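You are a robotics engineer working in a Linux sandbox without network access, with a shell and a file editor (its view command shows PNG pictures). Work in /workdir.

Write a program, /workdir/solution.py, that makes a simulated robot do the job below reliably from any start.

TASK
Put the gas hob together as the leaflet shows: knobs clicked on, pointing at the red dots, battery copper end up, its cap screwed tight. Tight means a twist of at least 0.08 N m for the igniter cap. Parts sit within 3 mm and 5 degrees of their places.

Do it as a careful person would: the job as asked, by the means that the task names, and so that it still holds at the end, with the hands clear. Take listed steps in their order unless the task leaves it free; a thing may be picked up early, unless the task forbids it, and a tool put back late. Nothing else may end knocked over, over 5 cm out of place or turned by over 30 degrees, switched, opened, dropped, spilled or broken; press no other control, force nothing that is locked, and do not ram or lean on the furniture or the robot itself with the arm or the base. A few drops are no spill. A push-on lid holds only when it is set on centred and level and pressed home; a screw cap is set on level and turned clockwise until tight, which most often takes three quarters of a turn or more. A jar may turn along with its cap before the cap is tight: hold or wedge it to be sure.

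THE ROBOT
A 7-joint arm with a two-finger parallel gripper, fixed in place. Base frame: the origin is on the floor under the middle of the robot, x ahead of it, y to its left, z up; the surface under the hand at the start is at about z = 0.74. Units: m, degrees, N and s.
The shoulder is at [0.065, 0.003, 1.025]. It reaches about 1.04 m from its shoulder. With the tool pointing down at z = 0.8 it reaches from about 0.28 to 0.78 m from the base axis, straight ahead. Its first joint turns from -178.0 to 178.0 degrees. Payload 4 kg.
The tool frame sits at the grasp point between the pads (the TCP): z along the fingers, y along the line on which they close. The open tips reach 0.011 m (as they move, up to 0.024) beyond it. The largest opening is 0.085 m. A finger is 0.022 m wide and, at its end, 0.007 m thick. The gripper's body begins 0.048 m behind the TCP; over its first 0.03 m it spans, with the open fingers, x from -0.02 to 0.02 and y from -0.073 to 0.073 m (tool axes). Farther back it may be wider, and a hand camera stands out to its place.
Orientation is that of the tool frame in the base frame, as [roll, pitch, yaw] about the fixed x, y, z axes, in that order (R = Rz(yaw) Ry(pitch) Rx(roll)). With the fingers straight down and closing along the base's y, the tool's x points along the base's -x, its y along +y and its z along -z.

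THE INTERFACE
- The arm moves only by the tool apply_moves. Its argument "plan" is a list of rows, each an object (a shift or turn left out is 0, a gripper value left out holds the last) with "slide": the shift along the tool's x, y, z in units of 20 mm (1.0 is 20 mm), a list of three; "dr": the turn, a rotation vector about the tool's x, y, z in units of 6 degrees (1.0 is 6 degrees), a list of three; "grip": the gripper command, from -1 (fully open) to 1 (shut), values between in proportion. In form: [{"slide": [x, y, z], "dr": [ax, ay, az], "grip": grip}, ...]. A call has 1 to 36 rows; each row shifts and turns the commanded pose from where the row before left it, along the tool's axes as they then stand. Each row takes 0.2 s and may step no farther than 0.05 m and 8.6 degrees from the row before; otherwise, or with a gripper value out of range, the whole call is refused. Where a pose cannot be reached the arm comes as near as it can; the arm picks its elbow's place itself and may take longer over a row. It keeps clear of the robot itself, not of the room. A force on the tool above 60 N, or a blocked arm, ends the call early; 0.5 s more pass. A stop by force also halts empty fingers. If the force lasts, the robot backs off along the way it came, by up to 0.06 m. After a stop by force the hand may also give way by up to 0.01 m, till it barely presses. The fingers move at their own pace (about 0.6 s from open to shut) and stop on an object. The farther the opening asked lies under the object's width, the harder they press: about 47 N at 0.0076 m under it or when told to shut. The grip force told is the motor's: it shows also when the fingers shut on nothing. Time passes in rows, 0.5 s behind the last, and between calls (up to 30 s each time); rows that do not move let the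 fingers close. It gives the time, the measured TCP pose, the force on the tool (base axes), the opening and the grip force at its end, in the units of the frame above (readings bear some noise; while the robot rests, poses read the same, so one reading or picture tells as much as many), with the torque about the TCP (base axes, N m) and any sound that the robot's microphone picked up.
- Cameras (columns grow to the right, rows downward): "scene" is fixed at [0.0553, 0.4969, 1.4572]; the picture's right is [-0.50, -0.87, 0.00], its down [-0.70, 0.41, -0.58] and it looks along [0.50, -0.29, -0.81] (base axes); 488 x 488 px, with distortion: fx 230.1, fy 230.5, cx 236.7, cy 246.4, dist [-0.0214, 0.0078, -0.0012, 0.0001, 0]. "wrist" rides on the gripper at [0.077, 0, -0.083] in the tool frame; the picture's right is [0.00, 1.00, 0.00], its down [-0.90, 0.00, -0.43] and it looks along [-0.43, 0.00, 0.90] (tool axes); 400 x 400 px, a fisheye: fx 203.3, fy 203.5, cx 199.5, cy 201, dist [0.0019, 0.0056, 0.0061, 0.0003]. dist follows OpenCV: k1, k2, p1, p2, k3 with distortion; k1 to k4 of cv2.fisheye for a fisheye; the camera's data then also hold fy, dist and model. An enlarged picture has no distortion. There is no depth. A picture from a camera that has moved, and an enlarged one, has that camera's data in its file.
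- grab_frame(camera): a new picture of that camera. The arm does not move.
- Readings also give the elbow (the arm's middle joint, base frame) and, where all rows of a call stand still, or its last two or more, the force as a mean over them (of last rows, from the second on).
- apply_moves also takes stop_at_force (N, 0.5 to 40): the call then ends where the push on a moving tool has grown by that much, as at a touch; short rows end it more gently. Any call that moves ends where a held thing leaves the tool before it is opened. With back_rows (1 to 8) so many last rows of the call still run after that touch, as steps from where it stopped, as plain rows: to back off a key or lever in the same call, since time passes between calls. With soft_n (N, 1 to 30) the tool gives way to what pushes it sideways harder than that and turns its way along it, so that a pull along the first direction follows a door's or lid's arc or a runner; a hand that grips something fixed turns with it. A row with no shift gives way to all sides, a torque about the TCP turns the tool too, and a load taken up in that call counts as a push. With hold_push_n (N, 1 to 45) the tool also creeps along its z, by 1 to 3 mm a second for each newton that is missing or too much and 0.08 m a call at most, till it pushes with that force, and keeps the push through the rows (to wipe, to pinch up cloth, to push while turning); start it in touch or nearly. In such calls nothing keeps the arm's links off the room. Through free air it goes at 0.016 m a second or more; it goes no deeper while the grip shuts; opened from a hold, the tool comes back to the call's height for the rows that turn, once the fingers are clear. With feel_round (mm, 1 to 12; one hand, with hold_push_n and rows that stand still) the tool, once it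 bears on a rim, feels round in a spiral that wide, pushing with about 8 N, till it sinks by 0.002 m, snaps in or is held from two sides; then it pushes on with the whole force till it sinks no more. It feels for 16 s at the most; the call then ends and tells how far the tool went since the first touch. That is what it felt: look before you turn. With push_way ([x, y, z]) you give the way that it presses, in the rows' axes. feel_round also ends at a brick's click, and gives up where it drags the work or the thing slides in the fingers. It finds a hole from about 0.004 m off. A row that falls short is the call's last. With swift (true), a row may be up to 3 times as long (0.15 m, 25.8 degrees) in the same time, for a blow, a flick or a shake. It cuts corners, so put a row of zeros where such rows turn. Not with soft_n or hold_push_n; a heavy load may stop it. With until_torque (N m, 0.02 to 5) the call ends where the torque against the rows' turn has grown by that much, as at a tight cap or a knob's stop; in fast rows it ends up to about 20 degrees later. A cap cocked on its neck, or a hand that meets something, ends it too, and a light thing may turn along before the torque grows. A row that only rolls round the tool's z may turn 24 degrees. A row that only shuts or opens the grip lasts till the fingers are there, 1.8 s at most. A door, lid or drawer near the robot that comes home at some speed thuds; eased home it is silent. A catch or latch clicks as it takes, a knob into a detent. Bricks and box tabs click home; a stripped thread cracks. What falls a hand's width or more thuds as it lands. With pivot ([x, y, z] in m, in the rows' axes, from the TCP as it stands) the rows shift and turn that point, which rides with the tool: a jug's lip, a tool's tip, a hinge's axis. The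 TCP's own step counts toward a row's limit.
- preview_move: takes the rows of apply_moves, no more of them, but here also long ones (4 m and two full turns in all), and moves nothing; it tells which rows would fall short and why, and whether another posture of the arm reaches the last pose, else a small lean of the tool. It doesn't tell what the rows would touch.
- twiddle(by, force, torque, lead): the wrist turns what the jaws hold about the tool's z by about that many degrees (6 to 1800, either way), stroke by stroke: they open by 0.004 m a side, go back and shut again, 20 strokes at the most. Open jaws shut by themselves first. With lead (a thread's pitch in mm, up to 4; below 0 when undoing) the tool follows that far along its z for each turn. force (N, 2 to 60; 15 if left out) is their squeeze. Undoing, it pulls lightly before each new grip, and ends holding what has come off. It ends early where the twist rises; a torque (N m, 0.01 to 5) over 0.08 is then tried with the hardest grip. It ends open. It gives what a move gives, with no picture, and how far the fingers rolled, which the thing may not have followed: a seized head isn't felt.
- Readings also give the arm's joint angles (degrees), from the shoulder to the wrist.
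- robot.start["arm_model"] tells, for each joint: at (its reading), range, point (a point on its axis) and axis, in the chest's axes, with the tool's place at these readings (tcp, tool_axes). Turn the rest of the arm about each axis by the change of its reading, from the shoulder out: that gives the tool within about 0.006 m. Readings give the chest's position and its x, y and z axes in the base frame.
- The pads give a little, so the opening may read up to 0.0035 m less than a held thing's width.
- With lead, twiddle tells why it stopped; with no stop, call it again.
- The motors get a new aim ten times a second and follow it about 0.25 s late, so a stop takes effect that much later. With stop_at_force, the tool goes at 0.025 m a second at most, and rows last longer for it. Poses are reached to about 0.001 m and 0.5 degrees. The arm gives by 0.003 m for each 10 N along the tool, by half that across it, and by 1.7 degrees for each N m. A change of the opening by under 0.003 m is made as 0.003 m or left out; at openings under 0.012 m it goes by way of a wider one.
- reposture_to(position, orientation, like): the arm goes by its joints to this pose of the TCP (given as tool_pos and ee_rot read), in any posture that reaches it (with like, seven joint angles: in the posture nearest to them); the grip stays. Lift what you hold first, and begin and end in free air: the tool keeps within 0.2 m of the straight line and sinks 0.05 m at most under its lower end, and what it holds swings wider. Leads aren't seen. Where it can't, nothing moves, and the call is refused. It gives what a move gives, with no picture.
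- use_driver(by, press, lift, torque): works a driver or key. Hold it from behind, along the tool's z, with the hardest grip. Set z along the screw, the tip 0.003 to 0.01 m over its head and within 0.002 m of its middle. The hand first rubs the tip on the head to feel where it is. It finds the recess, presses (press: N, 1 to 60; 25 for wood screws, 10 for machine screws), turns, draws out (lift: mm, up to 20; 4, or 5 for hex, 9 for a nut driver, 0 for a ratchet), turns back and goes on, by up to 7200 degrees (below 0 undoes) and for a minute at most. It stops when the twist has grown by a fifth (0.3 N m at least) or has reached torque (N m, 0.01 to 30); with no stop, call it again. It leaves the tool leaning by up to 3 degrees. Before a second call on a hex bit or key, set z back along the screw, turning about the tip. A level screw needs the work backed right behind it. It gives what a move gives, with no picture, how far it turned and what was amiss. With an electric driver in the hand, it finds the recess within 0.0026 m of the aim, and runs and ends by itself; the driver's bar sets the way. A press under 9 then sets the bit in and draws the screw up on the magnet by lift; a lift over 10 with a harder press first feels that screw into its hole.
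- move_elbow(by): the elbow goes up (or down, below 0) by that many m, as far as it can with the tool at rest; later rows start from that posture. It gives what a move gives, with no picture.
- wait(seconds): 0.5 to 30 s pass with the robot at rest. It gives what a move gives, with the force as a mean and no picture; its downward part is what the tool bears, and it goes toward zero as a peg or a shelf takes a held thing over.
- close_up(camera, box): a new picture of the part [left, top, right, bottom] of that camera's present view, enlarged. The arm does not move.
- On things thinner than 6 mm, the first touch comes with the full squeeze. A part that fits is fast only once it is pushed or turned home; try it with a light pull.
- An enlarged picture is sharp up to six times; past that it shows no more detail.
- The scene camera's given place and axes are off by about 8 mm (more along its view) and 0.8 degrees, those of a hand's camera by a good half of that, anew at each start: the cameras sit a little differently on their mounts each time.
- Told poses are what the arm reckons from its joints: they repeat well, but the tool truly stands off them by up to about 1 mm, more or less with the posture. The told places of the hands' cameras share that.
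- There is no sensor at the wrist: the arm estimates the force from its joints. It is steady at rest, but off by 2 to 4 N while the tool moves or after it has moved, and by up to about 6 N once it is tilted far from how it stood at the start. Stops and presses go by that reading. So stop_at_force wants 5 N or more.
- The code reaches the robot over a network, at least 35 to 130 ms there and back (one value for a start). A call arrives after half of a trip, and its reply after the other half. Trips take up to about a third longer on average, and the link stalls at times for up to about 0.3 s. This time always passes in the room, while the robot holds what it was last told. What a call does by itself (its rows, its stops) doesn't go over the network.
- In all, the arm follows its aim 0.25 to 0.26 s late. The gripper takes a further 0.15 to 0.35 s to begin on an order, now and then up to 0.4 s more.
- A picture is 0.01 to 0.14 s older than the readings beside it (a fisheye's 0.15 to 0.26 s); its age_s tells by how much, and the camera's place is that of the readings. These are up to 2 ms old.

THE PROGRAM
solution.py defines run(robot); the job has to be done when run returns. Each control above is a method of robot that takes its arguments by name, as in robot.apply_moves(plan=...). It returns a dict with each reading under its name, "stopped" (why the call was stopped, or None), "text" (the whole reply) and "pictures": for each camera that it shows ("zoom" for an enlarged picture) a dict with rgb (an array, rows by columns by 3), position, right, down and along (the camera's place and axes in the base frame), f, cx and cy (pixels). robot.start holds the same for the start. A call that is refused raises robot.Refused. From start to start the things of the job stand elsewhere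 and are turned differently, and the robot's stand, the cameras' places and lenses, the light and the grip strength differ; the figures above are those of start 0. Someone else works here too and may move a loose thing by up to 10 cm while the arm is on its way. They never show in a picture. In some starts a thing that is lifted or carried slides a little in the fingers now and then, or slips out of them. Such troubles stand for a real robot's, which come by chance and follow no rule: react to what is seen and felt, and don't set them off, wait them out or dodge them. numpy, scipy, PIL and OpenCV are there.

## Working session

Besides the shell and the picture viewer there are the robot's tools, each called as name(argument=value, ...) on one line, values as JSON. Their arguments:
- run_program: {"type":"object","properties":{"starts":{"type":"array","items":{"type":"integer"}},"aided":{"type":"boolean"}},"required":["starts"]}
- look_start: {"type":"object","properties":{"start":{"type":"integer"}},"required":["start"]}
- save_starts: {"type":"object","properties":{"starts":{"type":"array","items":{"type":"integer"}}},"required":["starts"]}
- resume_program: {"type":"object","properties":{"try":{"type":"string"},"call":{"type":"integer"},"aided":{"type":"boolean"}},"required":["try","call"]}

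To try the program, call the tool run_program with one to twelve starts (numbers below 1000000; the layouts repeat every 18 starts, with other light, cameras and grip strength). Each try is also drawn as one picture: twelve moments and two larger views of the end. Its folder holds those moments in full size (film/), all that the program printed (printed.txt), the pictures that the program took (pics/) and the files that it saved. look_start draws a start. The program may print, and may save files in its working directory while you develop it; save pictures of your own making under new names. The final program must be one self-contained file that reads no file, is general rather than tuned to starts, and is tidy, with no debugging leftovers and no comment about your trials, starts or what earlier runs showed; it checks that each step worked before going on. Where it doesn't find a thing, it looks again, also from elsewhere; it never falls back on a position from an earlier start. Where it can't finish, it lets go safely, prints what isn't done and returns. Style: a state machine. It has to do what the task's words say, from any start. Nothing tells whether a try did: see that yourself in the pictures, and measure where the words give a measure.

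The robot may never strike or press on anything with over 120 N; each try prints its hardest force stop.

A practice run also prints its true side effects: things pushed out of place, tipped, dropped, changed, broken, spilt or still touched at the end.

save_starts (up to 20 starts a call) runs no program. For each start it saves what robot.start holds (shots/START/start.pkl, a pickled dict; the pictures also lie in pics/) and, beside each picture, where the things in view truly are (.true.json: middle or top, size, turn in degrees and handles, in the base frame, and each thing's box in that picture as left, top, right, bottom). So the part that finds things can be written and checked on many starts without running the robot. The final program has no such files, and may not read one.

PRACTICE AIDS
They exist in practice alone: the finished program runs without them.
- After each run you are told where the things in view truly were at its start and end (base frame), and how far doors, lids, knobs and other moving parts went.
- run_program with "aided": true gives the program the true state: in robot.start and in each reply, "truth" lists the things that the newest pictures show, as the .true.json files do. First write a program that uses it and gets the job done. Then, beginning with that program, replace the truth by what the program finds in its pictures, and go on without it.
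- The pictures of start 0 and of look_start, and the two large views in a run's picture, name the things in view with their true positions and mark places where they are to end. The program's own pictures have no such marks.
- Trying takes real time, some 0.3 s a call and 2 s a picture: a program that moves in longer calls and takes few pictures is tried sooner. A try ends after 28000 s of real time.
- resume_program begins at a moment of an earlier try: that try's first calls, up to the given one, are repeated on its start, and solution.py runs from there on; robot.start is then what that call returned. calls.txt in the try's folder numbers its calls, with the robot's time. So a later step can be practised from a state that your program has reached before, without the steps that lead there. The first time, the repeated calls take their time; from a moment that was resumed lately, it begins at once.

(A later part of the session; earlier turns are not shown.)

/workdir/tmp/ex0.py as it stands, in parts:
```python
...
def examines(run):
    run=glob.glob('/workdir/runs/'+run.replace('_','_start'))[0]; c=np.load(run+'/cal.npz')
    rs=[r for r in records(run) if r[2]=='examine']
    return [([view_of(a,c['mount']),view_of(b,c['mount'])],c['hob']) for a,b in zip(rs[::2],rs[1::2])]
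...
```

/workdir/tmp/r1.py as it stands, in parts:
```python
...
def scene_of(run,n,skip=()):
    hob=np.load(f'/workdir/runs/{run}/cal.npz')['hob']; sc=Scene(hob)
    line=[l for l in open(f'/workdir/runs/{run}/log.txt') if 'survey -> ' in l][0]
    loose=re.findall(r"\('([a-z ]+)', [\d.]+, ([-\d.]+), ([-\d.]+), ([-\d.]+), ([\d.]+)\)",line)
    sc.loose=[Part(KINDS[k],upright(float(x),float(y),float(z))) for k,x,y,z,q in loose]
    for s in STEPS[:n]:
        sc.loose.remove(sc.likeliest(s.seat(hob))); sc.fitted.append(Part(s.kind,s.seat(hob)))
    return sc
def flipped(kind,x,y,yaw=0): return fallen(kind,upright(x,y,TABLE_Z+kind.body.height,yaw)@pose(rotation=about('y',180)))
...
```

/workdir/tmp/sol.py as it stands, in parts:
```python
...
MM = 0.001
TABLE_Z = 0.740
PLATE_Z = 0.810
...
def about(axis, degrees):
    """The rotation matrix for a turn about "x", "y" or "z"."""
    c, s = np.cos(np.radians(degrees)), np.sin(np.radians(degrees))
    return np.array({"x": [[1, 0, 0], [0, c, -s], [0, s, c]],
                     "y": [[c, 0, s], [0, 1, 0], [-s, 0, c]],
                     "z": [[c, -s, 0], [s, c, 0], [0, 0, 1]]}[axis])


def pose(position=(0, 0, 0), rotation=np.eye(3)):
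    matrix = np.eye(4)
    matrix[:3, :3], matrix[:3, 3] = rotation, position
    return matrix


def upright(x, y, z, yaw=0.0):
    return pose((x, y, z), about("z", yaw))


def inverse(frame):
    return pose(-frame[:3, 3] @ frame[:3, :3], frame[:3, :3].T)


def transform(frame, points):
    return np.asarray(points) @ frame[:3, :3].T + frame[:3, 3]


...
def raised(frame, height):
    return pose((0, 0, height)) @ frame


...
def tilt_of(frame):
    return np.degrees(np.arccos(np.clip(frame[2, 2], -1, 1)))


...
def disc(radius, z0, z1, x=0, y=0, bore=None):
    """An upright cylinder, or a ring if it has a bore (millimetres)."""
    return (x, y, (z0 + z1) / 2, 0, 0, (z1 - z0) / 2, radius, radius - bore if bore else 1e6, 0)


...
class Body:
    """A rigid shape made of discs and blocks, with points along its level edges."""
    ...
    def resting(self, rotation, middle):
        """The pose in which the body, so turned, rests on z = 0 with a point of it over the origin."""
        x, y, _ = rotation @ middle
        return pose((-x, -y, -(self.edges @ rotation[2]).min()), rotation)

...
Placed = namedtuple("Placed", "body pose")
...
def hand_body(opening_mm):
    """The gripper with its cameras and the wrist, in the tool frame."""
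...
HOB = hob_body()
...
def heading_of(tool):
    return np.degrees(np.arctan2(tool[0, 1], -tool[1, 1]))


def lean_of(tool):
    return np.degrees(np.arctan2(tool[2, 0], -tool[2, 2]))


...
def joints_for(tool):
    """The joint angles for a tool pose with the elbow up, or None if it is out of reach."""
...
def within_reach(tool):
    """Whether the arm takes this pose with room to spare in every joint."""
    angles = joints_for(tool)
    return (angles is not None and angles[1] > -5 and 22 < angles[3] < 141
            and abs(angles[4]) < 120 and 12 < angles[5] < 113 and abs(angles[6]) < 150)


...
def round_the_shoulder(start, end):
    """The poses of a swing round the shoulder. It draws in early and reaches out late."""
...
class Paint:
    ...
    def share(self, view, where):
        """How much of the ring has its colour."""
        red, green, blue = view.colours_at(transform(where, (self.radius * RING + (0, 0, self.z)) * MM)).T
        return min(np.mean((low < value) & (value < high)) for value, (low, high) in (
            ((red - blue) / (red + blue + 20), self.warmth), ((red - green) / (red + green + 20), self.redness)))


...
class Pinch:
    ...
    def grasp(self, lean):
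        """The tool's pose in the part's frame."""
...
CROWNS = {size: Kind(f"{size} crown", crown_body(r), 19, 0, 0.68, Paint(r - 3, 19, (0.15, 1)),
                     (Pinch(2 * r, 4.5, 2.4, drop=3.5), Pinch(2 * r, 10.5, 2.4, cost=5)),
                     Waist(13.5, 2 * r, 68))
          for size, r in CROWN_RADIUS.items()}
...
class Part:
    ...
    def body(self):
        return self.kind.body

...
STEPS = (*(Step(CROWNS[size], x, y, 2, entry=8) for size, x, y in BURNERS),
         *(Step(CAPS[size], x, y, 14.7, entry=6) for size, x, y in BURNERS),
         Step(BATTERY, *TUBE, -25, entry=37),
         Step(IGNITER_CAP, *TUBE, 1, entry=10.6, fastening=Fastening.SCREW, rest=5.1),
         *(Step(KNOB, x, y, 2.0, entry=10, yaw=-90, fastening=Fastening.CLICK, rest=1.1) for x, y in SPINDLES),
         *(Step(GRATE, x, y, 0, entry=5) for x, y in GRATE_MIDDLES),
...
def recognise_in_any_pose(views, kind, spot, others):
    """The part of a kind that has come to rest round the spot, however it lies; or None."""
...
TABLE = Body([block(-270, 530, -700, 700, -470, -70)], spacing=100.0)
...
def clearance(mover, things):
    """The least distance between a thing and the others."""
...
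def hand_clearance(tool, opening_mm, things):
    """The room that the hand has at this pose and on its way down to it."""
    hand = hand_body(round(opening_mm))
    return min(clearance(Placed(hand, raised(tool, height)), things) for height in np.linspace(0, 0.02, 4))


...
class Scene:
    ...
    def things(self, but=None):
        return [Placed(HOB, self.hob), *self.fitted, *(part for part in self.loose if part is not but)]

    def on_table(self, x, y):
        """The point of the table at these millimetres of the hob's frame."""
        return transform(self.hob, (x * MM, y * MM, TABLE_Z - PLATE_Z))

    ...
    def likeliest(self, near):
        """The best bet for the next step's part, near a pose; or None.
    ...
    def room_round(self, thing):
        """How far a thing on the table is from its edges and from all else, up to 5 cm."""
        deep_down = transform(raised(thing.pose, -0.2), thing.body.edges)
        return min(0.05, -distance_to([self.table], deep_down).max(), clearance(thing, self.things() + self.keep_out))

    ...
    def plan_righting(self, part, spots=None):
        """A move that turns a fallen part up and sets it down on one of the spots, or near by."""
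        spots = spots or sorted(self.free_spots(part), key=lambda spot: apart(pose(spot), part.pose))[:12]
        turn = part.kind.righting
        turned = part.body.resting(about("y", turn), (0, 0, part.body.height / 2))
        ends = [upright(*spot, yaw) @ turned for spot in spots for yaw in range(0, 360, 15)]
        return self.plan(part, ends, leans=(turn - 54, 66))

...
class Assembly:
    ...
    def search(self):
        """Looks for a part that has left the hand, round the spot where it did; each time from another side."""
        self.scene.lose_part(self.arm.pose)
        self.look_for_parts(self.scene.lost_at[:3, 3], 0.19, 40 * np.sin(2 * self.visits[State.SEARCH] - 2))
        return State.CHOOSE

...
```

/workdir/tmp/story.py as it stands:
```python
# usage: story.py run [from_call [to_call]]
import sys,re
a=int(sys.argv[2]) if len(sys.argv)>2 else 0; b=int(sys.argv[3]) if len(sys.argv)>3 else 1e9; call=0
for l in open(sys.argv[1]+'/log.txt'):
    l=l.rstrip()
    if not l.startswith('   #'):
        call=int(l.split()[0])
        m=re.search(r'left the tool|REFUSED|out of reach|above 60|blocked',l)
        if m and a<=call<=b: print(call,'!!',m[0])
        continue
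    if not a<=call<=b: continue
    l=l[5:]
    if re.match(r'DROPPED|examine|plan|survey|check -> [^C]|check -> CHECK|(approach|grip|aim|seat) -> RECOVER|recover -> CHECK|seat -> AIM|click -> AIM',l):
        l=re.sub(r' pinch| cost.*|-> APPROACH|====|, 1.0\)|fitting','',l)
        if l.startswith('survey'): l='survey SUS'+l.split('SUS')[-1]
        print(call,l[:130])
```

```bash
cd /workdir && for s in 48 20; do echo == $s; python tmp/story.py runs/043_start$s | cut -c1-150 | tail -45; done
```

```text
== 48
204 plan  1.1s  large cap at [0.455, -0.413, 0.74]  True w62 yaw0 lean 0
212 DROPPED large cap [0.456, -0.413, 0.857]
221 examine -> PLAN 10.0s ('large cap', 0, 0, 0.489, -0.402, 0.74
221 plan  1.2s  large cap at [0.489, -0.402, 0.74]  True w62 yaw0 lean 0
235 plan  1.1s  medium cap at [0.405, -0.323, 0.74]  True w54 yaw0 lean 0
245 DROPPED medium cap [0.483, -0.212, 0.889]
253 examine -> PLAN 9.3s ('medium cap', 26, 26, 0.46, -0.209, 0.81, 0.8)
253 plan  7.1s  medium cap/25 at [0.46, -0.209, 0.81]  False w54 yaw180 lean 0
271 examine -> PLAN 9.3s ('medium cap', 0, 0, 0.44, -0.42, 0.74
271 plan  1.1s  medium cap at [0.44, -0.42, 0.74]  True w54 yaw0 lean 0
285 plan  1.0s  medium cap at [0.275, -0.267, 0.74]  True w54 yaw0 lean 0
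295 DROPPED medium cap [0.3, -0.244, 0.889]
303 examine -> CHOOSE 9.6s None
329 survey SUS', [])
357 survey SUS', [[0.686, 0.113, 0.74]])
362 examine -> CHOOSE 9.7s None
389 survey SUS', [[0.572, -0.06, 0.81]])
393 examine -> PLAN 9.3s ('medium cap', 112, 180, 0.573, -0.057, 0.823, 0.8)
393 plan  1.3s  medium cap/111 at [0.573, -0.057, 0.823]  False w54 yaw0 lean 62
411 examine -> PLAN 8.9s ('medium cap', 112, 180, 0.335, -0.322, 0.74, 0.8)
411 plan  28.7s  medium cap/111 at [0.335, -0.322, 0.74]  False w54 yaw180 lean 0
433 examine -> PLAN 8.7s ('medium cap', 112, 180, 0.384, -0.39, 0.74, 0.8)
433 plan  1.4s  medium cap/111 at [0.384, -0.39, 0.74]  False w54 yaw0 lean 62
451 examine -> PLAN 8.8s ('medium cap', 94, 162, 0.321, -0.331, 0.74, 0.8)
451 plan  5.0s  medium cap/94 at [0.321, -0.331, 0.74]  False w54 yaw180 lean 0
470 examine -> PLAN 9.1s ('medium cap', 112, 180, 0.412, -0.42, 0.751, 0.8)
470 plan  18.1s  medium cap/111 at [0.412, -0.42, 0.751]  False w54 yaw180 lean 0
490 examine -> PLAN 8.8s ('medium cap', 94, 162, 0.384, -0.395, 0.74, 0.8)
490 plan  1.3s  medium cap/94 at [0.384, -0.395, 0.74]  False w54 yaw0 lean 46
509 examine -> PLAN 9.2s ('medium cap', 92, 160, 0.405, -0.337, 0.74, 0.8)
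509 plan  6.7s  medium cap/91 at [0.405, -0.337, 0.74]  False w54 yaw180 lean 0
527 examine -> PLAN 8.9s ('medium cap', 112, 180, 0.409, -0.42, 0.75, 0.8)
527 plan  17.7s  medium cap/111 at [0.409, -0.42, 0.75]  False w54 yaw180 lean 0
546 examine -> PLAN 8.8s ('medium cap', 112, 180, 0.385, -0.394, 0.752, 0.8)
546 plan  1.3s  medium cap/111 at [0.385, -0.394, 0.752]  False w54 yaw0 lean 62
568 examine -> PLAN 8.6s ('medium cap', 112, 180, 0.331, -0.333, 0.74, 0.8)
568 plan  26.5s  medium cap/111 at [0.331, -0.333, 0.74]  False w54 yaw180 lean 0
589 examine -> PLAN 8.4s ('medium cap', 112, 180, 0.384, -0.393, 0.74, 0.8)
589 plan  1.3s  medium cap/111 at [0.384, -0.393, 0.74]  False w54 yaw0 lean 62
606 examine -> PLAN 8.3s ('medium cap', 112, 180, 0.321, -0.336, 0.751, 0.8)
606 plan  17.7s  medium cap/111 at [0.321, -0.336, 0.751]  False w54 yaw180 lean 0
624 examine -> PLAN 8.5s ('medium cap', 94, 162, 0.384, -0.393, 0.74, 0.8)
624 plan  1.2s  medium cap/93 at [0.384, -0.393, 0.74]  False w54 yaw0 lean 46
642 examine -> PLAN 9.0s ('medium cap', 97, 165, 0.402, -0.33, 0.74, 0.8)
642 plan  3.8s  medium cap/96 at [0.402, -0.33, 0.74]  False w54 yaw180 lean 0
== 20
102 plan  10.4s  medium crown/111 at [0.382, 0.392, 0.74]  False w52 yaw180 lean 0
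118 examine -> PLAN 9.6s ('medium crown', 112, 180, 0.411, 0.362, 0.74, 0.8)
118 plan  1.0s  medium crown/111 at [0.411, 0.362, 0.74]  False w52 yaw0 lean 58
134 plan  1.3s  medium crown at [0.326, 0.333, 0.74]  True w52 yaw0 lean 0
147 plan  1.2s  medium crown at [0.262, 0.429, 0.74]  True w52 yaw0 lean 0
157 DROPPED medium crown [0.394, 0.337, 0.883]
166 examine -> CHOOSE 9.8s None
172 examine -> PLAN 10.2s ('medium crown', 112, 180, 0.45, 0.448, 0.74, 0.8)
172 plan -> MAKE_ROOM 0.2s
190 examine -> CHOOSE 8.4s None
196 examine -> PLAN 9.4s ('medium crown', 112, 180, 0.45, 0.448, 0.74, 0.8)
196 plan  1.0s  medium crown/111 at [0.45, 0.448, 0.74]  False w52 yaw0 lean 62
213 examine -> PLAN 7.6s ('medium crown', 0, 0, 0.328, 0.382, 0.74
213 plan  1.1s  medium crown at [0.328, 0.382, 0.74]  True w52 yaw0 lean 0
226 plan  0.8s  small crown at [0.263, 0.32, 0.74]  True w42 yaw0 lean 0
236 DROPPED small crown [0.378, 0.193, 0.884]
244 examine -> PLAN 8.7s ('small crown', 0, 0, 0.363, 0.18, 0.81
244 plan  1.3s  small crown at [0.363, 0.18, 0.81]  True w42 yaw0 lean 0
258 plan  1.2s  large cap at [0.367, -0.439, 0.74]  True w62 yaw0 lean 0
266 DROPPED large cap [0.367, -0.44, 0.843]
275 examine -> PLAN 11.0s ('large cap', 0, 0, 0.42, -0.35, 0.74
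275 plan  1.3s  large cap at [0.42, -0.35, 0.74]  True w62 yaw0 lean 0
289 plan  1.0s  medium cap at [0.346, -0.295, 0.74]  True w54 yaw0 lean 0
297 DROPPED medium cap [0.346, -0.295, 0.83]
305 examine -> PLAN 9.9s ('medium cap', 0, 6, 0.358, -0.274, 0.741
305 plan  1.5s  medium cap at [0.358, -0.274, 0.741]  True w54 yaw0 lean -10
312 aim -> RECOVER 0.5s
322 examine -> PLAN 10.4s ('medium cap', 0, 0, 0.36, -0.278, 0.74
322 plan  1.2s  medium cap at [0.36, -0.278, 0.74]  True w54 yaw0 lean 0
335 plan  1.2s  medium cap at [0.273, -0.397, 0.74]  True w54 yaw0 lean 0
345 DROPPED medium cap [0.301, -0.38, 0.889]
353 examine -> CHOOSE 8.4s None
357 examine -> PLAN 8.6s ('medium cap', 0, 0, 0.335, -0.45, 0.74
357 plan  1.2s  medium cap at [0.335, -0.45, 0.74]  True w54 yaw0 lean 0
370 plan  1.0s  small cap at [0.291, -0.204, 0.74]  True w44 yaw0 lean 0
380 DROPPED small cap [0.313, -0.177, 0.891]
388 examine -> CHOOSE 7.8s None
414 survey SUS', [[0.359, -0.591, 0.74]])
420 examine -> CHOOSE 7.7s None
446 survey SUS', [[0.895, 0.26, 0.74], [0.687, 0.115, 0.74]])
451 examine -> CHOOSE 8.6s None
457 examine -> CHOOSE 6.5s None
484 survey SUS', [])
511 survey SUS', [[0.883, 0.261, 0.74]])
516 examine -> CHOOSE 5.9s None
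```

```bash
cd /workdir && cat tmp/ex0.py; echo ------; cat tmp/ex1.py; echo -----; cat tmp/r1.py; echo ----; cat tmp/off.py; cat build.sh
```

```text
exec(open('/workdir/tmp/det0.py').read())
def examines(run):
    run=glob.glob('/workdir/runs/'+run.replace('_','_start'))[0]; c=np.load(run+'/cal.npz')
    rs=[r for r in records(run) if r[2]=='examine']
    return [([view_of(a,c['mount']),view_of(b,c['mount'])],c['hob']) for a,b in zip(rs[::2],rs[1::2])]
if sys.argv[0].endswith('ex0.py'):
    ex=examines('031_16'); print(len(ex))
    sheet([draw(v[0],[],text=str(v[0].n)) for v,_ in ex],5,size=260)
------
exec(open('/workdir/tmp/ex0.py').read())
def spot_of(views):
    A=np.zeros((3,3)); b=np.zeros(3)
    for v in views:
        h,w=v.field.shape; q=(complex(w/2,h/2)-v.centre)/v.focal; d=v.camera[:3,:3]@np.array([q.real,q.imag,1]); d/=np.linalg.norm(d)
        P=np.eye(3)-np.outer(d,d); A+=P; b+=P@v.camera[:3,3]
    p=np.linalg.solve(A,b); p[2]=TABLE_Z if views[0].hand.pose[2,3]<1.0 else PLATE_Z; return p
_al=align; LOGF=[]
def align(*a,**k):
    f=_al(*a,**k); LOGF.append(f); return f
def trial(views,hob,kind,extra=()):
    LOGF.clear(); t=time.time(); s=spot_of(views); others=[Placed(TABLE,hob),Placed(HOB,hob),*extra]
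    p=recognise_in_any_pose(views,kind,s,others)
    fs=sorted([f for f in LOGF if f.shown>0.5 and abs(distance_to(others,transform(f.pose,kind.body.edges)).min())<6*MM],key=lambda f:-f.support)[:4]
    print(views[0].n,kind.name,np.round(s,3),'%.0fs'%(time.time()-t),p and (round(p.kind.righting),),[(round(f.support,2),round(f.shown,2),round(tilt_of(f.pose))) for f in fs],flush=True)
    return p
if sys.argv[0].endswith('ex1.py'):
    if sys.argv[1]=='a':
        for run,kind in (('028_10',CROWNS['large']),('031_10',CAPS['medium']),('029_6',KNOB),('031_14',KNOB)):
            for v,hob in examines(run): trial(v,hob,kind)
    else:
        ex=examines('031_16')
        for i in (13,14,2,3,6,9,10,11): trial(*ex[i],KNOB)
-----
import sys,time,re; sys.path.insert(0,'/workdir/tmp')
from sol import *
np.set_printoptions(precision=3,suppress=True)
KINDS={s.kind.name:s.kind for s in STEPS}
def scene_of(run,n,skip=()):
    hob=np.load(f'/workdir/runs/{run}/cal.npz')['hob']; sc=Scene(hob)
    line=[l for l in open(f'/workdir/runs/{run}/log.txt') if 'survey -> ' in l][0]
    loose=re.findall(r"\('([a-z ]+)', [\d.]+, ([-\d.]+), ([-\d.]+), ([-\d.]+), ([\d.]+)\)",line)
    sc.loose=[Part(KINDS[k],upright(float(x),float(y),float(z))) for k,x,y,z,q in loose]
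    for s in STEPS[:n]:
        sc.loose.remove(sc.likeliest(s.seat(hob))); sc.fitted.append(Part(s.kind,s.seat(hob)))
    return sc
def flipped(kind,x,y,yaw=0): return fallen(kind,upright(x,y,TABLE_Z+kind.body.height,yaw)@pose(rotation=about('y',180)))
if __name__=='__main__':
    sc=scene_of('043_start45',1); sc.loose.remove(sc.likeliest(pose((.44,.26,0))))
    for yaw in range(0,15,3):
        p=flipped(CROWNS['medium'],.46,.28,yaw); m=sc.plan_righting(p); print(yaw,m and (m.cost,m.end[:3,3],heading_of(m.start@m.grasp),lean_of(m.start@m.grasp)))
    spots=sc.free_spots(p); print(len(spots))
    ends=[upright(*s) for s in spots]
    for s in spots:
        q=Part(p.kind,upright(*s)); things=[sc.table,*sc.things(),*sc.keep_out]
        ok=[(lean,yaw) for lean in (58,62,66) for yaw in range(0,360,5) if within_reach(t:=upright(*s,yaw)@p.kind.pinches[0].grasp(lean)) and within_reach(raised(t,.11))]
        ok2=[(l,y) for l,y in ok if hand_clearance(upright(*s,y)@p.kind.pinches[0].grasp(l),68,things)>.8*MM]
        print(s[:2],len(ok),len(ok2),bool(ok2) and bool(sc.plan_righting(q,[s])),bool(ok2) and bool(sc.plan_righting(q)),flush=True)
----
# offline helpers
import glob,json,re,ast,os,time,sys
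exec(''.join(open(f).read() for f in sorted(glob.glob('/workdir/src/[a-z]_*.py'))))
np.set_printoptions(precision=4,suppress=True,linewidth=170)
def T_of(p,r): return pose(p,Rotation.from_euler('xyz',r,degrees=True).as_matrix())
def nominal():
    a=np.radians(25.5); return pose([0.077,0,-0.083],np.column_stack([[0,1,0],[-np.cos(a),0,-np.sin(a)],[-np.sin(a),0,np.cos(a)]]))
def records(run):
    fs=sorted(glob.glob(run+'/pics/*zoom.json'),key=lambda f:int(os.path.basename(f).split('_')[0])); out=[]
    if os.path.exists(run+'/views.jsonl'):
        for l in open(run+'/views.jsonl'):
            n,tag,p,r,w=json.loads(l); out.append((n,tag,T_of(p,r),w))
    else:
        for l in open(run+'/log.txt'):
            m=re.search(r't[\d.]+ (\[.*?\]) (\[.*?\]).* w ([\d.]+) g',l)
            if m: T=T_of(np.array(ast.literal_eval(m[1]))/1000,ast.literal_eval(m[2])); w=float(m[3])/1000
            if 'close_up' in l: out.append((int(l.split()[0]),'',T,w))
    return [(f,*o) for f,o in zip(fs[len(fs)-len(out):],out)]
def view_of(rec,mount):
    f,n,tag,T,w=rec; d=json.load(open(f)); d['rgb']=cv2.imread(f[:-5]+'.png')[:,:,::-1]
    v=View(d,T@mount,Placed(hand_body(round(w/MM)),T)); v.name=os.path.basename(f)[:-10]; v.tag=tag; v.n=n
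    return v
def draw(v,things,others=(),text='',scale=1):
    im=cv2.resize(v.rgb[:,:,::-1].astype(np.uint8),None,fx=scale,fy=scale,interpolation=cv2.INTER_CUBIC)
    for t in things:
        ch,_=v.edges_of(t,[o for o in others if o is not t])
        if not len(ch): continue
        px,nr=v.outline(t,ch); size=v.pixel_size(t.pose[:3,3]); g=v.nearest_edges(px,nr,max(0.7*MM/size,2))
        for p,e in zip(px,g):
            cv2.circle(im,(int(round((p.real+.5)*scale-.5)),int(round((p.imag+.5)*scale-.5))),1 if size<0.3*MM or scale>1 else 0,(0,255,0) if abs(e)<max(.5*MM/size,1) else (255,0,255),-1)
    cv2.putText(im,v.name+' '+text,(3,14),0,0.5,(255,255,0),1)
    return im
def sheet(ims,cols,out='tmp/m.png',size=None):
    if size: ims=[cv2.resize(i,(size,size),interpolation=cv2.INTER_AREA) for i in ims]
    ims=list(ims)
    while len(ims)%cols: ims.append(np.zeros_like(ims[0]))
    cv2.imwrite(out,np.vstack([np.hstack(ims[i:i+cols]) for i in range(0,len(ims),cols)]))
#!/bin/sh
# usage: build.sh [final]
cd /workdir
if [ "$1" = final ]; then cat src/[a-z]_*.py > solution.py; else cat src/[a-z]_*.py src/dev_log.py src/dev_trace.py $1 > solution.py; fi
python -c "import ast;ast.parse(open('solution.py').read())" && wc -l solution.py
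```

```bash
cd /workdir && cat > tmp/ex2.py <<'EOF'
exec(open('/workdir/tmp/ex1.py').read())
KINDS={s.kind.name:s.kind for s in STEPS}
_settled=settled; LAST=[]
def settled(body,frame,others):
    LAST.append(frame); return _settled(body,frame,others)
for run in sys.argv[1:]:
    d=glob.glob('/workdir/runs/'+run.replace('_','_start'))[0]
    lines=[l for l in open(d+'/log.txt') if '# examine ->' in l]
    ex=examines(run); seen=set()
    for l,(views,hob) in zip(lines,ex):
        m=re.search(r"\('([a-z ]+)', (\d+), (\d+), ([-\d.]+), ([-\d.]+), ([-\d.]+)",l)
        if not m: continue
        key=(m[1],int(m[3])//30,float(m[6])>0.8)
        if key in seen: continue
        seen.add(key); kind=KINDS[m[1]]; LAST.clear()
        s=np.array([float(m[4]),float(m[5]),PLATE_Z if float(m[6])>0.8 else TABLE_Z])
        p=recognise_in_any_pose(views,kind,s,[Placed(TABLE,hob),Placed(HOB,hob)])
        print(run,views[0].n,m[1],m[3],m[6],LAST and (round(tilt_of(LAST[0])),[round(kind.paint.share(v,LAST[0]),2) for v in views]),flush=True)
EOF
(timeout 550 python tmp/ex2.py 043_48 043_20 043_45 > tmp/ex2a.txt 2>&1 &) ; ls -d runs/032* runs/034* runs/035*; timeout 550 python tmp/ex2.py 032_1 032_4 032_7 > tmp/ex2b.txt 2>&1; cat tmp/ex2a.txt tmp/ex2b.txt
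```

```text
runs/032_start1
runs/032_start4
runs/032_start7
runs/034_start18
runs/035_start1
043_48 51 large crown 180 0.74 (179, [np.float64(1.0), np.float64(1.0)])
043_48 70 large crown 0 0.74 (0, [np.float64(1.0), np.float64(1.0)])
043_48 101 medium crown 0 0.74 (1, [np.float64(1.0), np.float64(1.0)])
043_48 138 medium crown 180 0.74 (179, [np.float64(1.0), np.float64(1.0)])
043_48 218 large cap 0 0.74 (5, [np.float64(1.0), np.float64(1.0)])
043_48 251 medium cap 26 0.81 (26, [np.float64(1.0), np.float64(1.0)])
043_48 268 medium cap 0 0.74 (3, [np.float64(1.0), np.float64(1.0)])
043_48 391 medium cap 180 0.823 (165, [np.float64(0.0), np.float64(0.0)])
043_48 409 medium cap 180 0.74 (173, [np.float64(0.0), np.float64(0.0)])
043_48 449 medium cap 162 0.74 (165, [np.float64(0.0), np.float64(0.0)])
043_20 52 large crown 0 0.74 (0, [np.float64(1.0), np.float64(1.0)])
043_20 83 medium crown 180 0.74 (180, [np.float64(1.0), np.float64(1.0)])
043_20 211 medium crown 0 0.74 (1, [np.float64(1.0), np.float64(1.0)])
043_20 242 small crown 0 0.81 (0, [np.float64(1.0), np.float64(1.0)])
043_20 272 large cap 0 0.74 (7, [np.float64(1.0), np.float64(1.0)])
043_20 303 medium cap 6 0.741 (6, [np.float64(1.0), np.float64(1.0)])
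043_45 50 large crown 0 0.74 (0, [np.float64(1.0), np.float64(1.0)])
043_45 94 medium crown 180 0.74 (180, [np.float64(1.0), np.float64(1.0)])
032_1 52 large crown 180 0.74 (180, [np.float64(1.0), np.float64(1.0)])
032_1 70 large crown 0 0.74 (0, [np.float64(1.0), np.float64(1.0)])
032_1 101 medium crown 180 0.74 (179, [np.float64(1.0), np.float64(1.0)])
032_1 137 medium crown 0 0.74 (1, [np.float64(1.0), np.float64(1.0)])
032_1 219 small crown 180 0.74 (180, [np.float64(1.0), np.float64(1.0)])
032_1 236 small crown 0 0.74 (1, [np.float64(1.0), np.float64(1.0)])
032_1 267 large cap 0 0.74 (2, [np.float64(1.0), np.float64(1.0)])
032_1 298 medium cap 6 0.742 (2, [np.float64(1.0), np.float64(1.0)])
032_1 360 small cap 173 0.74 (173, [np.float64(1.0), np.float64(1.0)])
032_1 445 small cap 180 0.74 (177, [np.float64(1.0), np.float64(1.0)])
032_1 468 small cap 0 0.74 (5, [np.float64(1.0), np.float64(1.0)])
032_1 500 battery 92 0.74 (91, [np.float64(1.0), np.float64(1.0)])
032_1 518 battery 89 0.74 (89, [np.float64(1.0), np.float64(1.0)])
032_1 595 igniter cap 92 0.74 (92, [np.float64(1.0), np.float64(1.0)])
032_1 613 igniter cap 86 0.74 (93, [np.float64(1.0), np.float64(0.39)])
032_1 665 knob 124 0.74 (124, [np.float64(0.83), np.float64(0.89)])
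032_1 734 knob 0 0.74 (0, [np.float64(1.0), np.float64(1.0)])
032_4 51 large crown 180 0.74 (180, [np.float64(1.0), np.float64(1.0)])
032_4 113 medium crown 180 0.74 (179, [np.float64(0.89), np.float64(1.0)])
032_4 159 medium crown 0 0.74 (0, [np.float64(1.0), np.float64(1.0)])
032_4 257 small crown 180 0.74 (179, [np.float64(0.89), np.float64(0.78)])
032_4 290 small crown 0 0.74 (1, [np.float64(1.0), np.float64(1.0)])
032_7 137 small crown 180 0.74 (177, [np.float64(0.83), np.float64(0.72)])
032_7 212 large cap 0 0.74 (5, [np.float64(1.0), np.float64(1.0)])
032_7 245 medium cap 8 0.812 (13, [np.float64(1.0), np.float64(1.0)])
032_7 350 medium cap 7 0.742 (7, [np.float64(1.0), np.float64(1.0)])
032_7 439 battery 89 0.744 (89, [np.float64(1.0), np.float64(0.94)])
032_7 516 igniter cap 89 0.743 (91, [np.float64(1.0), np.float64(1.0)])
032_7 534 igniter cap 93 0.745 (89, [np.float64(0.0), np.float64(1.0)])
032_7 585 knob 124 0.74 (124, [np.float64(0.78), np.float64(0.5)])
032_7 849 knob 78 0.74 (77, [np.float64(0.61), np.float64(1.0)])
```

```bash
cd /workdir && python tmp/story.py runs/043_start45 | cut -c1-150 | head -24; cp solution.py tmp/sol.py; time timeout 500 python tmp/r1.py
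```

```text
33 survey SUS', [])
36 plan  1.0s  large crown at [0.331, 0.255, 0.74]  True w60 yaw0 lean 0
44 DROPPED large crown [0.331, 0.255, 0.819]
52 examine -> PLAN 6.8s ('large crown', 0, 0, 0.33, 0.25, 0.74
52 plan  1.0s  large crown at [0.33, 0.25, 0.74]  True w60 yaw0 lean 0
57 !! left the tool
65 examine -> PLAN 7.3s ('large crown', 0, 0, 0.337, 0.248, 0.74
65 plan  1.3s  large crown at [0.337, 0.248, 0.74]  True w60 yaw0 lean 0
78 plan  1.5s  medium crown at [0.437, 0.258, 0.74]  True w52 yaw0 lean 0
88 DROPPED medium crown [0.456, 0.229, 0.883]
96 examine -> PLAN 11.1s ('medium crown', 112, 180, 0.46, 0.239, 0.74, 0.8)
96 plan  32.7s  medium crown/112 at [0.46, 0.239, 0.74]  False w52 yaw180 lean 0
101 !! left the tool
110 examine -> PLAN 10.4s ('medium crown', 112, 180, 0.46, 0.239, 0.74, 0.8)
110 plan  33.5s  medium crown/112 at [0.46, 0.239, 0.74]  False w52 yaw180 lean 0
128 examine -> PLAN 10.4s ('medium crown', 112, 180, 0.46, 0.28, 0.74, 0.8)
128 plan -> MAKE_ROOM 45.6s
144 examine -> PLAN 9.4s ('medium crown', 112, 180, 0.435, 0.28, 0.74, 0.8)
144 plan -> MAKE_ROOM 39.6s
160 examine -> PLAN 9.7s ('medium crown', 112, 180, 0.459, 0.28, 0.74, 0.8)
160 plan -> MAKE_ROOM 40.6s
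176 examine -> CHOOSE 9.8s None
180 examine -> CHOOSE 9.3s None
182 plan  1.3s  medium crown at [0.427, 0.582, 0.74]  True w52 yaw0 lean 0
0 None
3 None
6 None
9 None
12 None
12
[0.46 0.37] 44 3 False False
[0.46 0.34] 40 3 False False
[0.46 0.31] 35 8 False False
[0.43 0.34] 34 7 False False
[0.46 0.28] 28 13 False False
[0.43 0.31] 26 0 False False
[0.4  0.34] 26 15 True True
[0.43 0.28] 1 0 False False
[0.4  0.31] 0 0 False False
[0.37 0.34] 0 0 False False
[0.4  0.28] 0 0 False False
[0.37 0.31] 0 0 False False
real	0m19.150s
user	0m18.123s
sys	0m0.637s
```

```bash
cd /workdir && cat > tmp/r2.py <<'EOF'
from r1 import *
sc=scene_of('043_start45',1); sc.loose.remove(sc.likeliest(pose((.44,.26,0))))
print([(p.kind.name,*np.round(p.pose[:2,3],2).tolist()) for p in sc.loose], sc.hob[:2,3])
p=flipped(CROWNS['medium'],.46,.28); things=[sc.table,*sc.things(),*sc.keep_out]
stand_in=Body([disc(26,0,20)],spacing=10.0)
turned=p.body.resting(about('y',112),(0,0,p.body.height/2))
for side in (1,-1):
  for y in range(330,640,30):
    row=''
    for x in range(-210,330,30):
        s=sc.on_table(x,side*y); room=sc.room_round(Placed(stand_in,pose(s)))
        if room<0.01: row+='   .   '; continue
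        def count(base):
            n=0
            for lean in (58,62,66):
                g=p.kind.pinches[0].grasp(lean)
                for yaw in range(0,360,15):
                    t=upright(*s,yaw)@base@g
                    n+=bool(within_reach(t) and within_reach(raised(t,.11)) and hand_clearance(t,68,things)>.8*MM)
            return n
        row+=' %2d/%-2d%s'%(count(np.eye(4)),count(turned),'*' if room>.039 else ' ')
    print('%5.2f'%s[1],row,flush=True)
EOF
cd tmp && time timeout 550 python r2.py
```

```text
[('grate', 0.68, 0.32), ('grate', 0.68, -0.46), ('igniter cap', 0.64, -0.68), ('battery', 0.54, -0.66), ('knob', 0.39, 0.42), ('knob', 0.48, 0.45), ('trivet', 0.41, -0.58), ('medium crown', 0.43, 0.58), ('small cap', 0.33, -0.29), ('knob', 0.5, 0.52), ('small crown', 0.4, 0.5), ('knob', 0.54, 0.58), ('medium cap', 0.36, -0.45), ('large cap', 0.44, -0.46), ('medium cap', 0.45, -0.35)] [ 0.55 -0.05]
 0.28   0/34   0/27*  0/19*  0/21*  3/19*  3/13   0/3    0/0    0/0    0/0    0/0    0/0    0/0    0/0    0/0    0/0    0/0    0/0  
 0.31   0/37   0/27*  0/22*  0/20*  4/15*  4/12   0/6    0/0    0/0    0/0    0/0    0/0    0/0    0/0    0/0    0/0    0/0    0/0  
 0.34   0/36   0/27*  6/20*  3/18*  1/18*  2/12   0/6    0/1    0/0    0/0    0/0    0/0    0/0    0/0    0/0    0/0    0/0    0/0  
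 0.37   0/38   0/22   3/12   4/16   0/15*  1/11   0/4    0/0    0/0    0/0    0/0    0/0    0/0    0/0    0/0    0/0    0/0    0/0  
 0.40    .      .      .      .     0/14    .      .      .     0/0    0/0    0/0    0/0    0/0    0/0    0/0     .      .      .   
 0.43    .      .      .      .      .      .      .      .     0/0    0/0    0/0    0/0    0/0    0/0    0/0     .      .      .   
 0.46   7/33    .      .      .      .      .      .     0/4    0/3    0/1    2/1    3/3    0/0    0/0    0/0    0/0    0/0    0/0  
 0.49   9/24    .      .      .      .      .      .     1/9    4/9 *  2/10*  5/6 *  6/6 *  6/6 *  6/6 *  6/6 *  3/3 *  3/3 *  3/1 *
 0.52  10/29    .      .      .      .      .      .      .     0/10   2/12*  4/9 *  6/8 *  7/8 *  4/6 *  5/8 *  5/6 *  6/4 *  3/2 *
 0.55  12/24   9/14    .      .      .      .      .      .     0/2    3/9    3/8 *  5/6 *  5/7 *  6/6 *  6/5 *  6/3 *  3/2 *  5/0 *
 0.58   6/25    .      .      .      .      .      .      .      .    12/14   6/9 *  6/10* 10/10*  9/10*  9/5 *  6/4 *  6/3 *  1/0 *
-0.38   2/22   4/22    .      .      .      .      .      .     0/0    0/0    0/0    0/0    0/0    0/0    0/0     .      .      .   
-0.41    .      .      .      .      .      .     0/5    0/0    0/0    0/0    0/0    0/0    0/0    0/0    0/0    0/0    0/0    0/0  
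-0.44    .      .      .      .      .      .     0/5    0/0    0/0    0/0    0/0    0/0    0/0    0/0    0/0    0/0    0/0    0/0  
-0.47    .      .      .      .      .      .     0/7    0/0    0/0    0/0    0/0    0/0    0/0    0/0    0/0    0/0    0/0    0/0  
-0.50    .      .      .      .      .      .     2/8    0/0    0/0    0/0    0/0    0/0    0/0    0/0    0/0    0/0    0/0    0/0  
-0.53   7/29    .      .      .      .     3/10    .      .     0/0    0/0    0/0    0/0    0/0    0/0    0/0     .      .      .   
-0.56    .      .      .      .      .     2/12    .      .     0/0    0/0    0/0    0/0    0/0    0/0    0/0     .      .      .   
-0.59    .      .      .      .      .      .     3/6    0/0    0/0    0/0    0/0    0/0    0/0    0/0    0/0    0/0    0/0    0/0  
-0.62    .      .      .      .      .     3/13    .      .     0/1    0/2    0/3    0/1    0/0 *  0/0 *  0/0 *  0/0 *  0/0 *  0/0 *
-0.65   9/20    .      .      .      .     5/9     .      .     3/3     .      .      .     0/3    1/3 *  0/1 *  0/0 *  0/0 *  0/0 *
-0.68  11/18  11/18   5/17   7/18   8/14   7/9     .      .     2/6     .      .      .     0/2    1/2 *  1/0 *  0/0 *  0/0 *  0/0 *
real	1m48.969s
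user	1m42.925s
sys	0m3.541s
```

```bash
cd /workdir && cat > tmp/r3.py <<'EOF'
import sol
from r1 import *
sc=scene_of('043_start45',1); sc.loose.remove(sc.likeliest(pose((.44,.26,0))))
_fw=sol.free_way; _bp=sol.best_pose
def bp(frames,grasp,openings,things,height):
    r=_bp(frames,grasp,openings,things,height); print('  best',len(openings),round(lean_of(grasp)),r[0]); return r
def fw(body,grasp,start,end,keep_out,height):
    r=_fw(body,grasp,start,end,keep_out,height)
    a,b=start@grasp,end@grasp
    print('  way',bool(r),round(heading_of(a)),round(lean_of(a)),np.round(joints_for(a)),'->',end[:2,3],round(heading_of(b)),round(lean_of(b)),np.round(joints_for(b)))
    if not r:
        def lifted(tool): return raised(tool, height - transform(tool @ inverse(grasp), body.edges)[:, 2].min())
        for t in map(lifted,round_the_shoulder(lifted(a),lifted(b))):
            c=clearance(Placed(hand_body(60),t),keep_out)
            if not within_reach(t) or c<=0: print('      bad',round(heading_of(t)),round(lean_of(t)),None if joints_for(t) is None else np.round(joints_for(t)),round(c,3))
    return r
sol.free_way=fw; sol.best_pose=bp
for xy in ((.46,.28),(.46,.31),(.43,.34),(.40,.34)):
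    print(xy); sc.plan_righting(flipped(CROWNS['medium'],*xy))
EOF
cd tmp && time timeout 550 python r3.py | cut -c1-170 | head -80
```

```text
(0.46, 0.28)
  best 1 58 4.627199596752035
  best 2 58 0.021274257274744857
  way False -75 58 [  59.   74.    0.   58.   38.   94. -148.] -> [0.379 0.34 ] 180 -54 [ 83.  55.   0. 125.  98.  54.  -0.]
      bad 45 -45 [ 43.  64.   0.  47.   1. 114.   2.] 0.223
      bad 53 -47 [ 46.  65.   0.  45.   5. 116.   7.] 0.217
      bad 60 -49 [ 49.  66.   0.  45.   9. 116.  12.] 0.213
      bad 68 -50 [ 52.  66.   0.  47.  14. 116.  16.] 0.21
      bad 75 -51 [ 55.  65.   0.  50.  17. 114.  21.] 0.207
  best 1 62 4.708397543981941
  best 2 62 8.600985156537178e-06
  way False -75 62 [  60.   78.    0.   54.   39.   99. -148.] -> [0.439 0.31 ] 180 -50 [ 69.  52.   0. 128. 111.  50.   0.]
      bad 52 -43 [ 43.  65.   0.  43.   7. 114.  10.] 0.245
      bad 60 -45 [ 46.  65.   0.  44.  11. 114.  15.] 0.241
  best 1 66 inf
(0.46, 0.31)
  best 1 58 4.505643646048124
  best 2 58 0.021274257274744857
  way False -75 58 [  60.   78.    0.   49.   37.   99. -145.] -> [0.379 0.34 ] 180 -54 [ 83.  55.   0. 125.  98.  54.  -0.]
      bad 45 -45 [ 44.  64.   0.  46.   1. 115.   1.] 0.222
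      bad 53 -47 [ 47.  66.   0.  45.   5. 117.   6.] 0.216
      bad 60 -49 [ 50.  66.   0.  45.   9. 117.  11.] 0.212
      bad 68 -50 [ 53.  66.   0.  46.  13. 116.  16.] 0.208
      bad 75 -51 [ 55.  65.   0.  49.  17. 114.  20.] 0.205
  best 1 62 4.563599117675878
  best 2 62 8.600985156537178e-06
  way False -75 62 [  61.   81.    0.   45.   39.  104. -144.] -> [0.439 0.31 ] 180 -50 [ 69.  52.   0. 128. 111.  50.   0.]
      bad 45 -41 [ 41.  64.   0.  44.   2. 113.   3.] 0.247
      bad 53 -43 [ 44.  65.   0.  42.   6. 115.   9.] 0.243
      bad 60 -45 [ 46.  65.   0.  43.  11. 115.  14.] 0.239
      bad 68 -46 [ 49.  65.   0.  45.  15. 114.  19.] 0.237
  best 1 66 5.308887878352563
  best 2 66 2.23764580198349e-08
  way False -75 66 [  62.   85.    0.   39.   41.  109. -143.] -> [0.364 0.304] 45 -46 [ 45.  73.   0.  46.   0. 106.   0.]
      bad 30 -46 [ 40.  64.   0.  47.  -8. 114. -10.] 0.228
      bad 38 -46 [ 42.  65.   0.  46.  -4. 115.  -5.] 0.223
      bad 45 -46 [ 45.  65.   0.  45.   0. 116.   0.] 0.219
(0.43, 0.34)
  best 1 58 4.528716167118853
  best 2 58 0.021274257274744857
  way False -75 58 [  64.   80.    0.   44.   35.  103. -146.] -> [0.379 0.34 ] 180 -54 [ 83.  55.   0. 125.  98.  54.  -0.]
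      bad 45 -45 [ 46.  64.   0.  46.  -1. 115.  -1.] 0.219
      bad 53 -47 [ 48.  66.   0.  44.   3. 117.   4.] 0.213
      bad 60 -49 [ 51.  66.   0.  44.   8. 118.  10.] 0.209
      bad 68 -50 [ 54.  66.   0.  45.  12. 117.  14.] 0.205
      bad 75 -51 [ 57.  66.   0.  48.  16. 115.  19.] 0.202
  best 1 62 inf
  best 1 66 inf
(0.4, 0.34)
  best 1 58 4.685285134564918
  best 2 58 0.021274257274744857
  way False -60 58 [  71.   72.    0.   66.   40.   89. -149.] -> [0.379 0.34 ] 180 -54 [ 83.  55.   0. 125.  98.  54.  -0.]
      bad 53 -45 [ 49.  64.   0.  47.   3. 114.   4.] 0.211
      bad 60 -47 [ 52.  65.   0.  46.   7. 116.   8.] 0.207
      bad 67 -49 [ 54.  65.   0.  46.  11. 116.  13.] 0.203
      bad 74 -50 [ 57.  65.   0.  48.  15. 115.  18.] 0.2
  best 1 62 4.736514660472178
  best 2 62 8.600985156537178e-06
  way False -75 62 [  67.   81.    0.   44.   35.  107. -148.] -> [0.439 0.31 ] 180 -50 [ 69.  52.   0. 128. 111.  50.   0.]
      bad 45 -41 [ 44.  64.   0.  44.   0. 113.   1.] 0.24
      bad 53 -43 [ 46.  65.   0.  42.   5. 115.   6.] 0.236
      bad 60 -45 [ 49.  66.   0.  42.   9. 116.  12.] 0.232
      bad 68 -46 [ 51.  66.   0.  44.  13. 115.  17.] 0.23
  best 1 66 inf
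real	0m5.619s
user	0m5.463s
sys	0m0.165s
```

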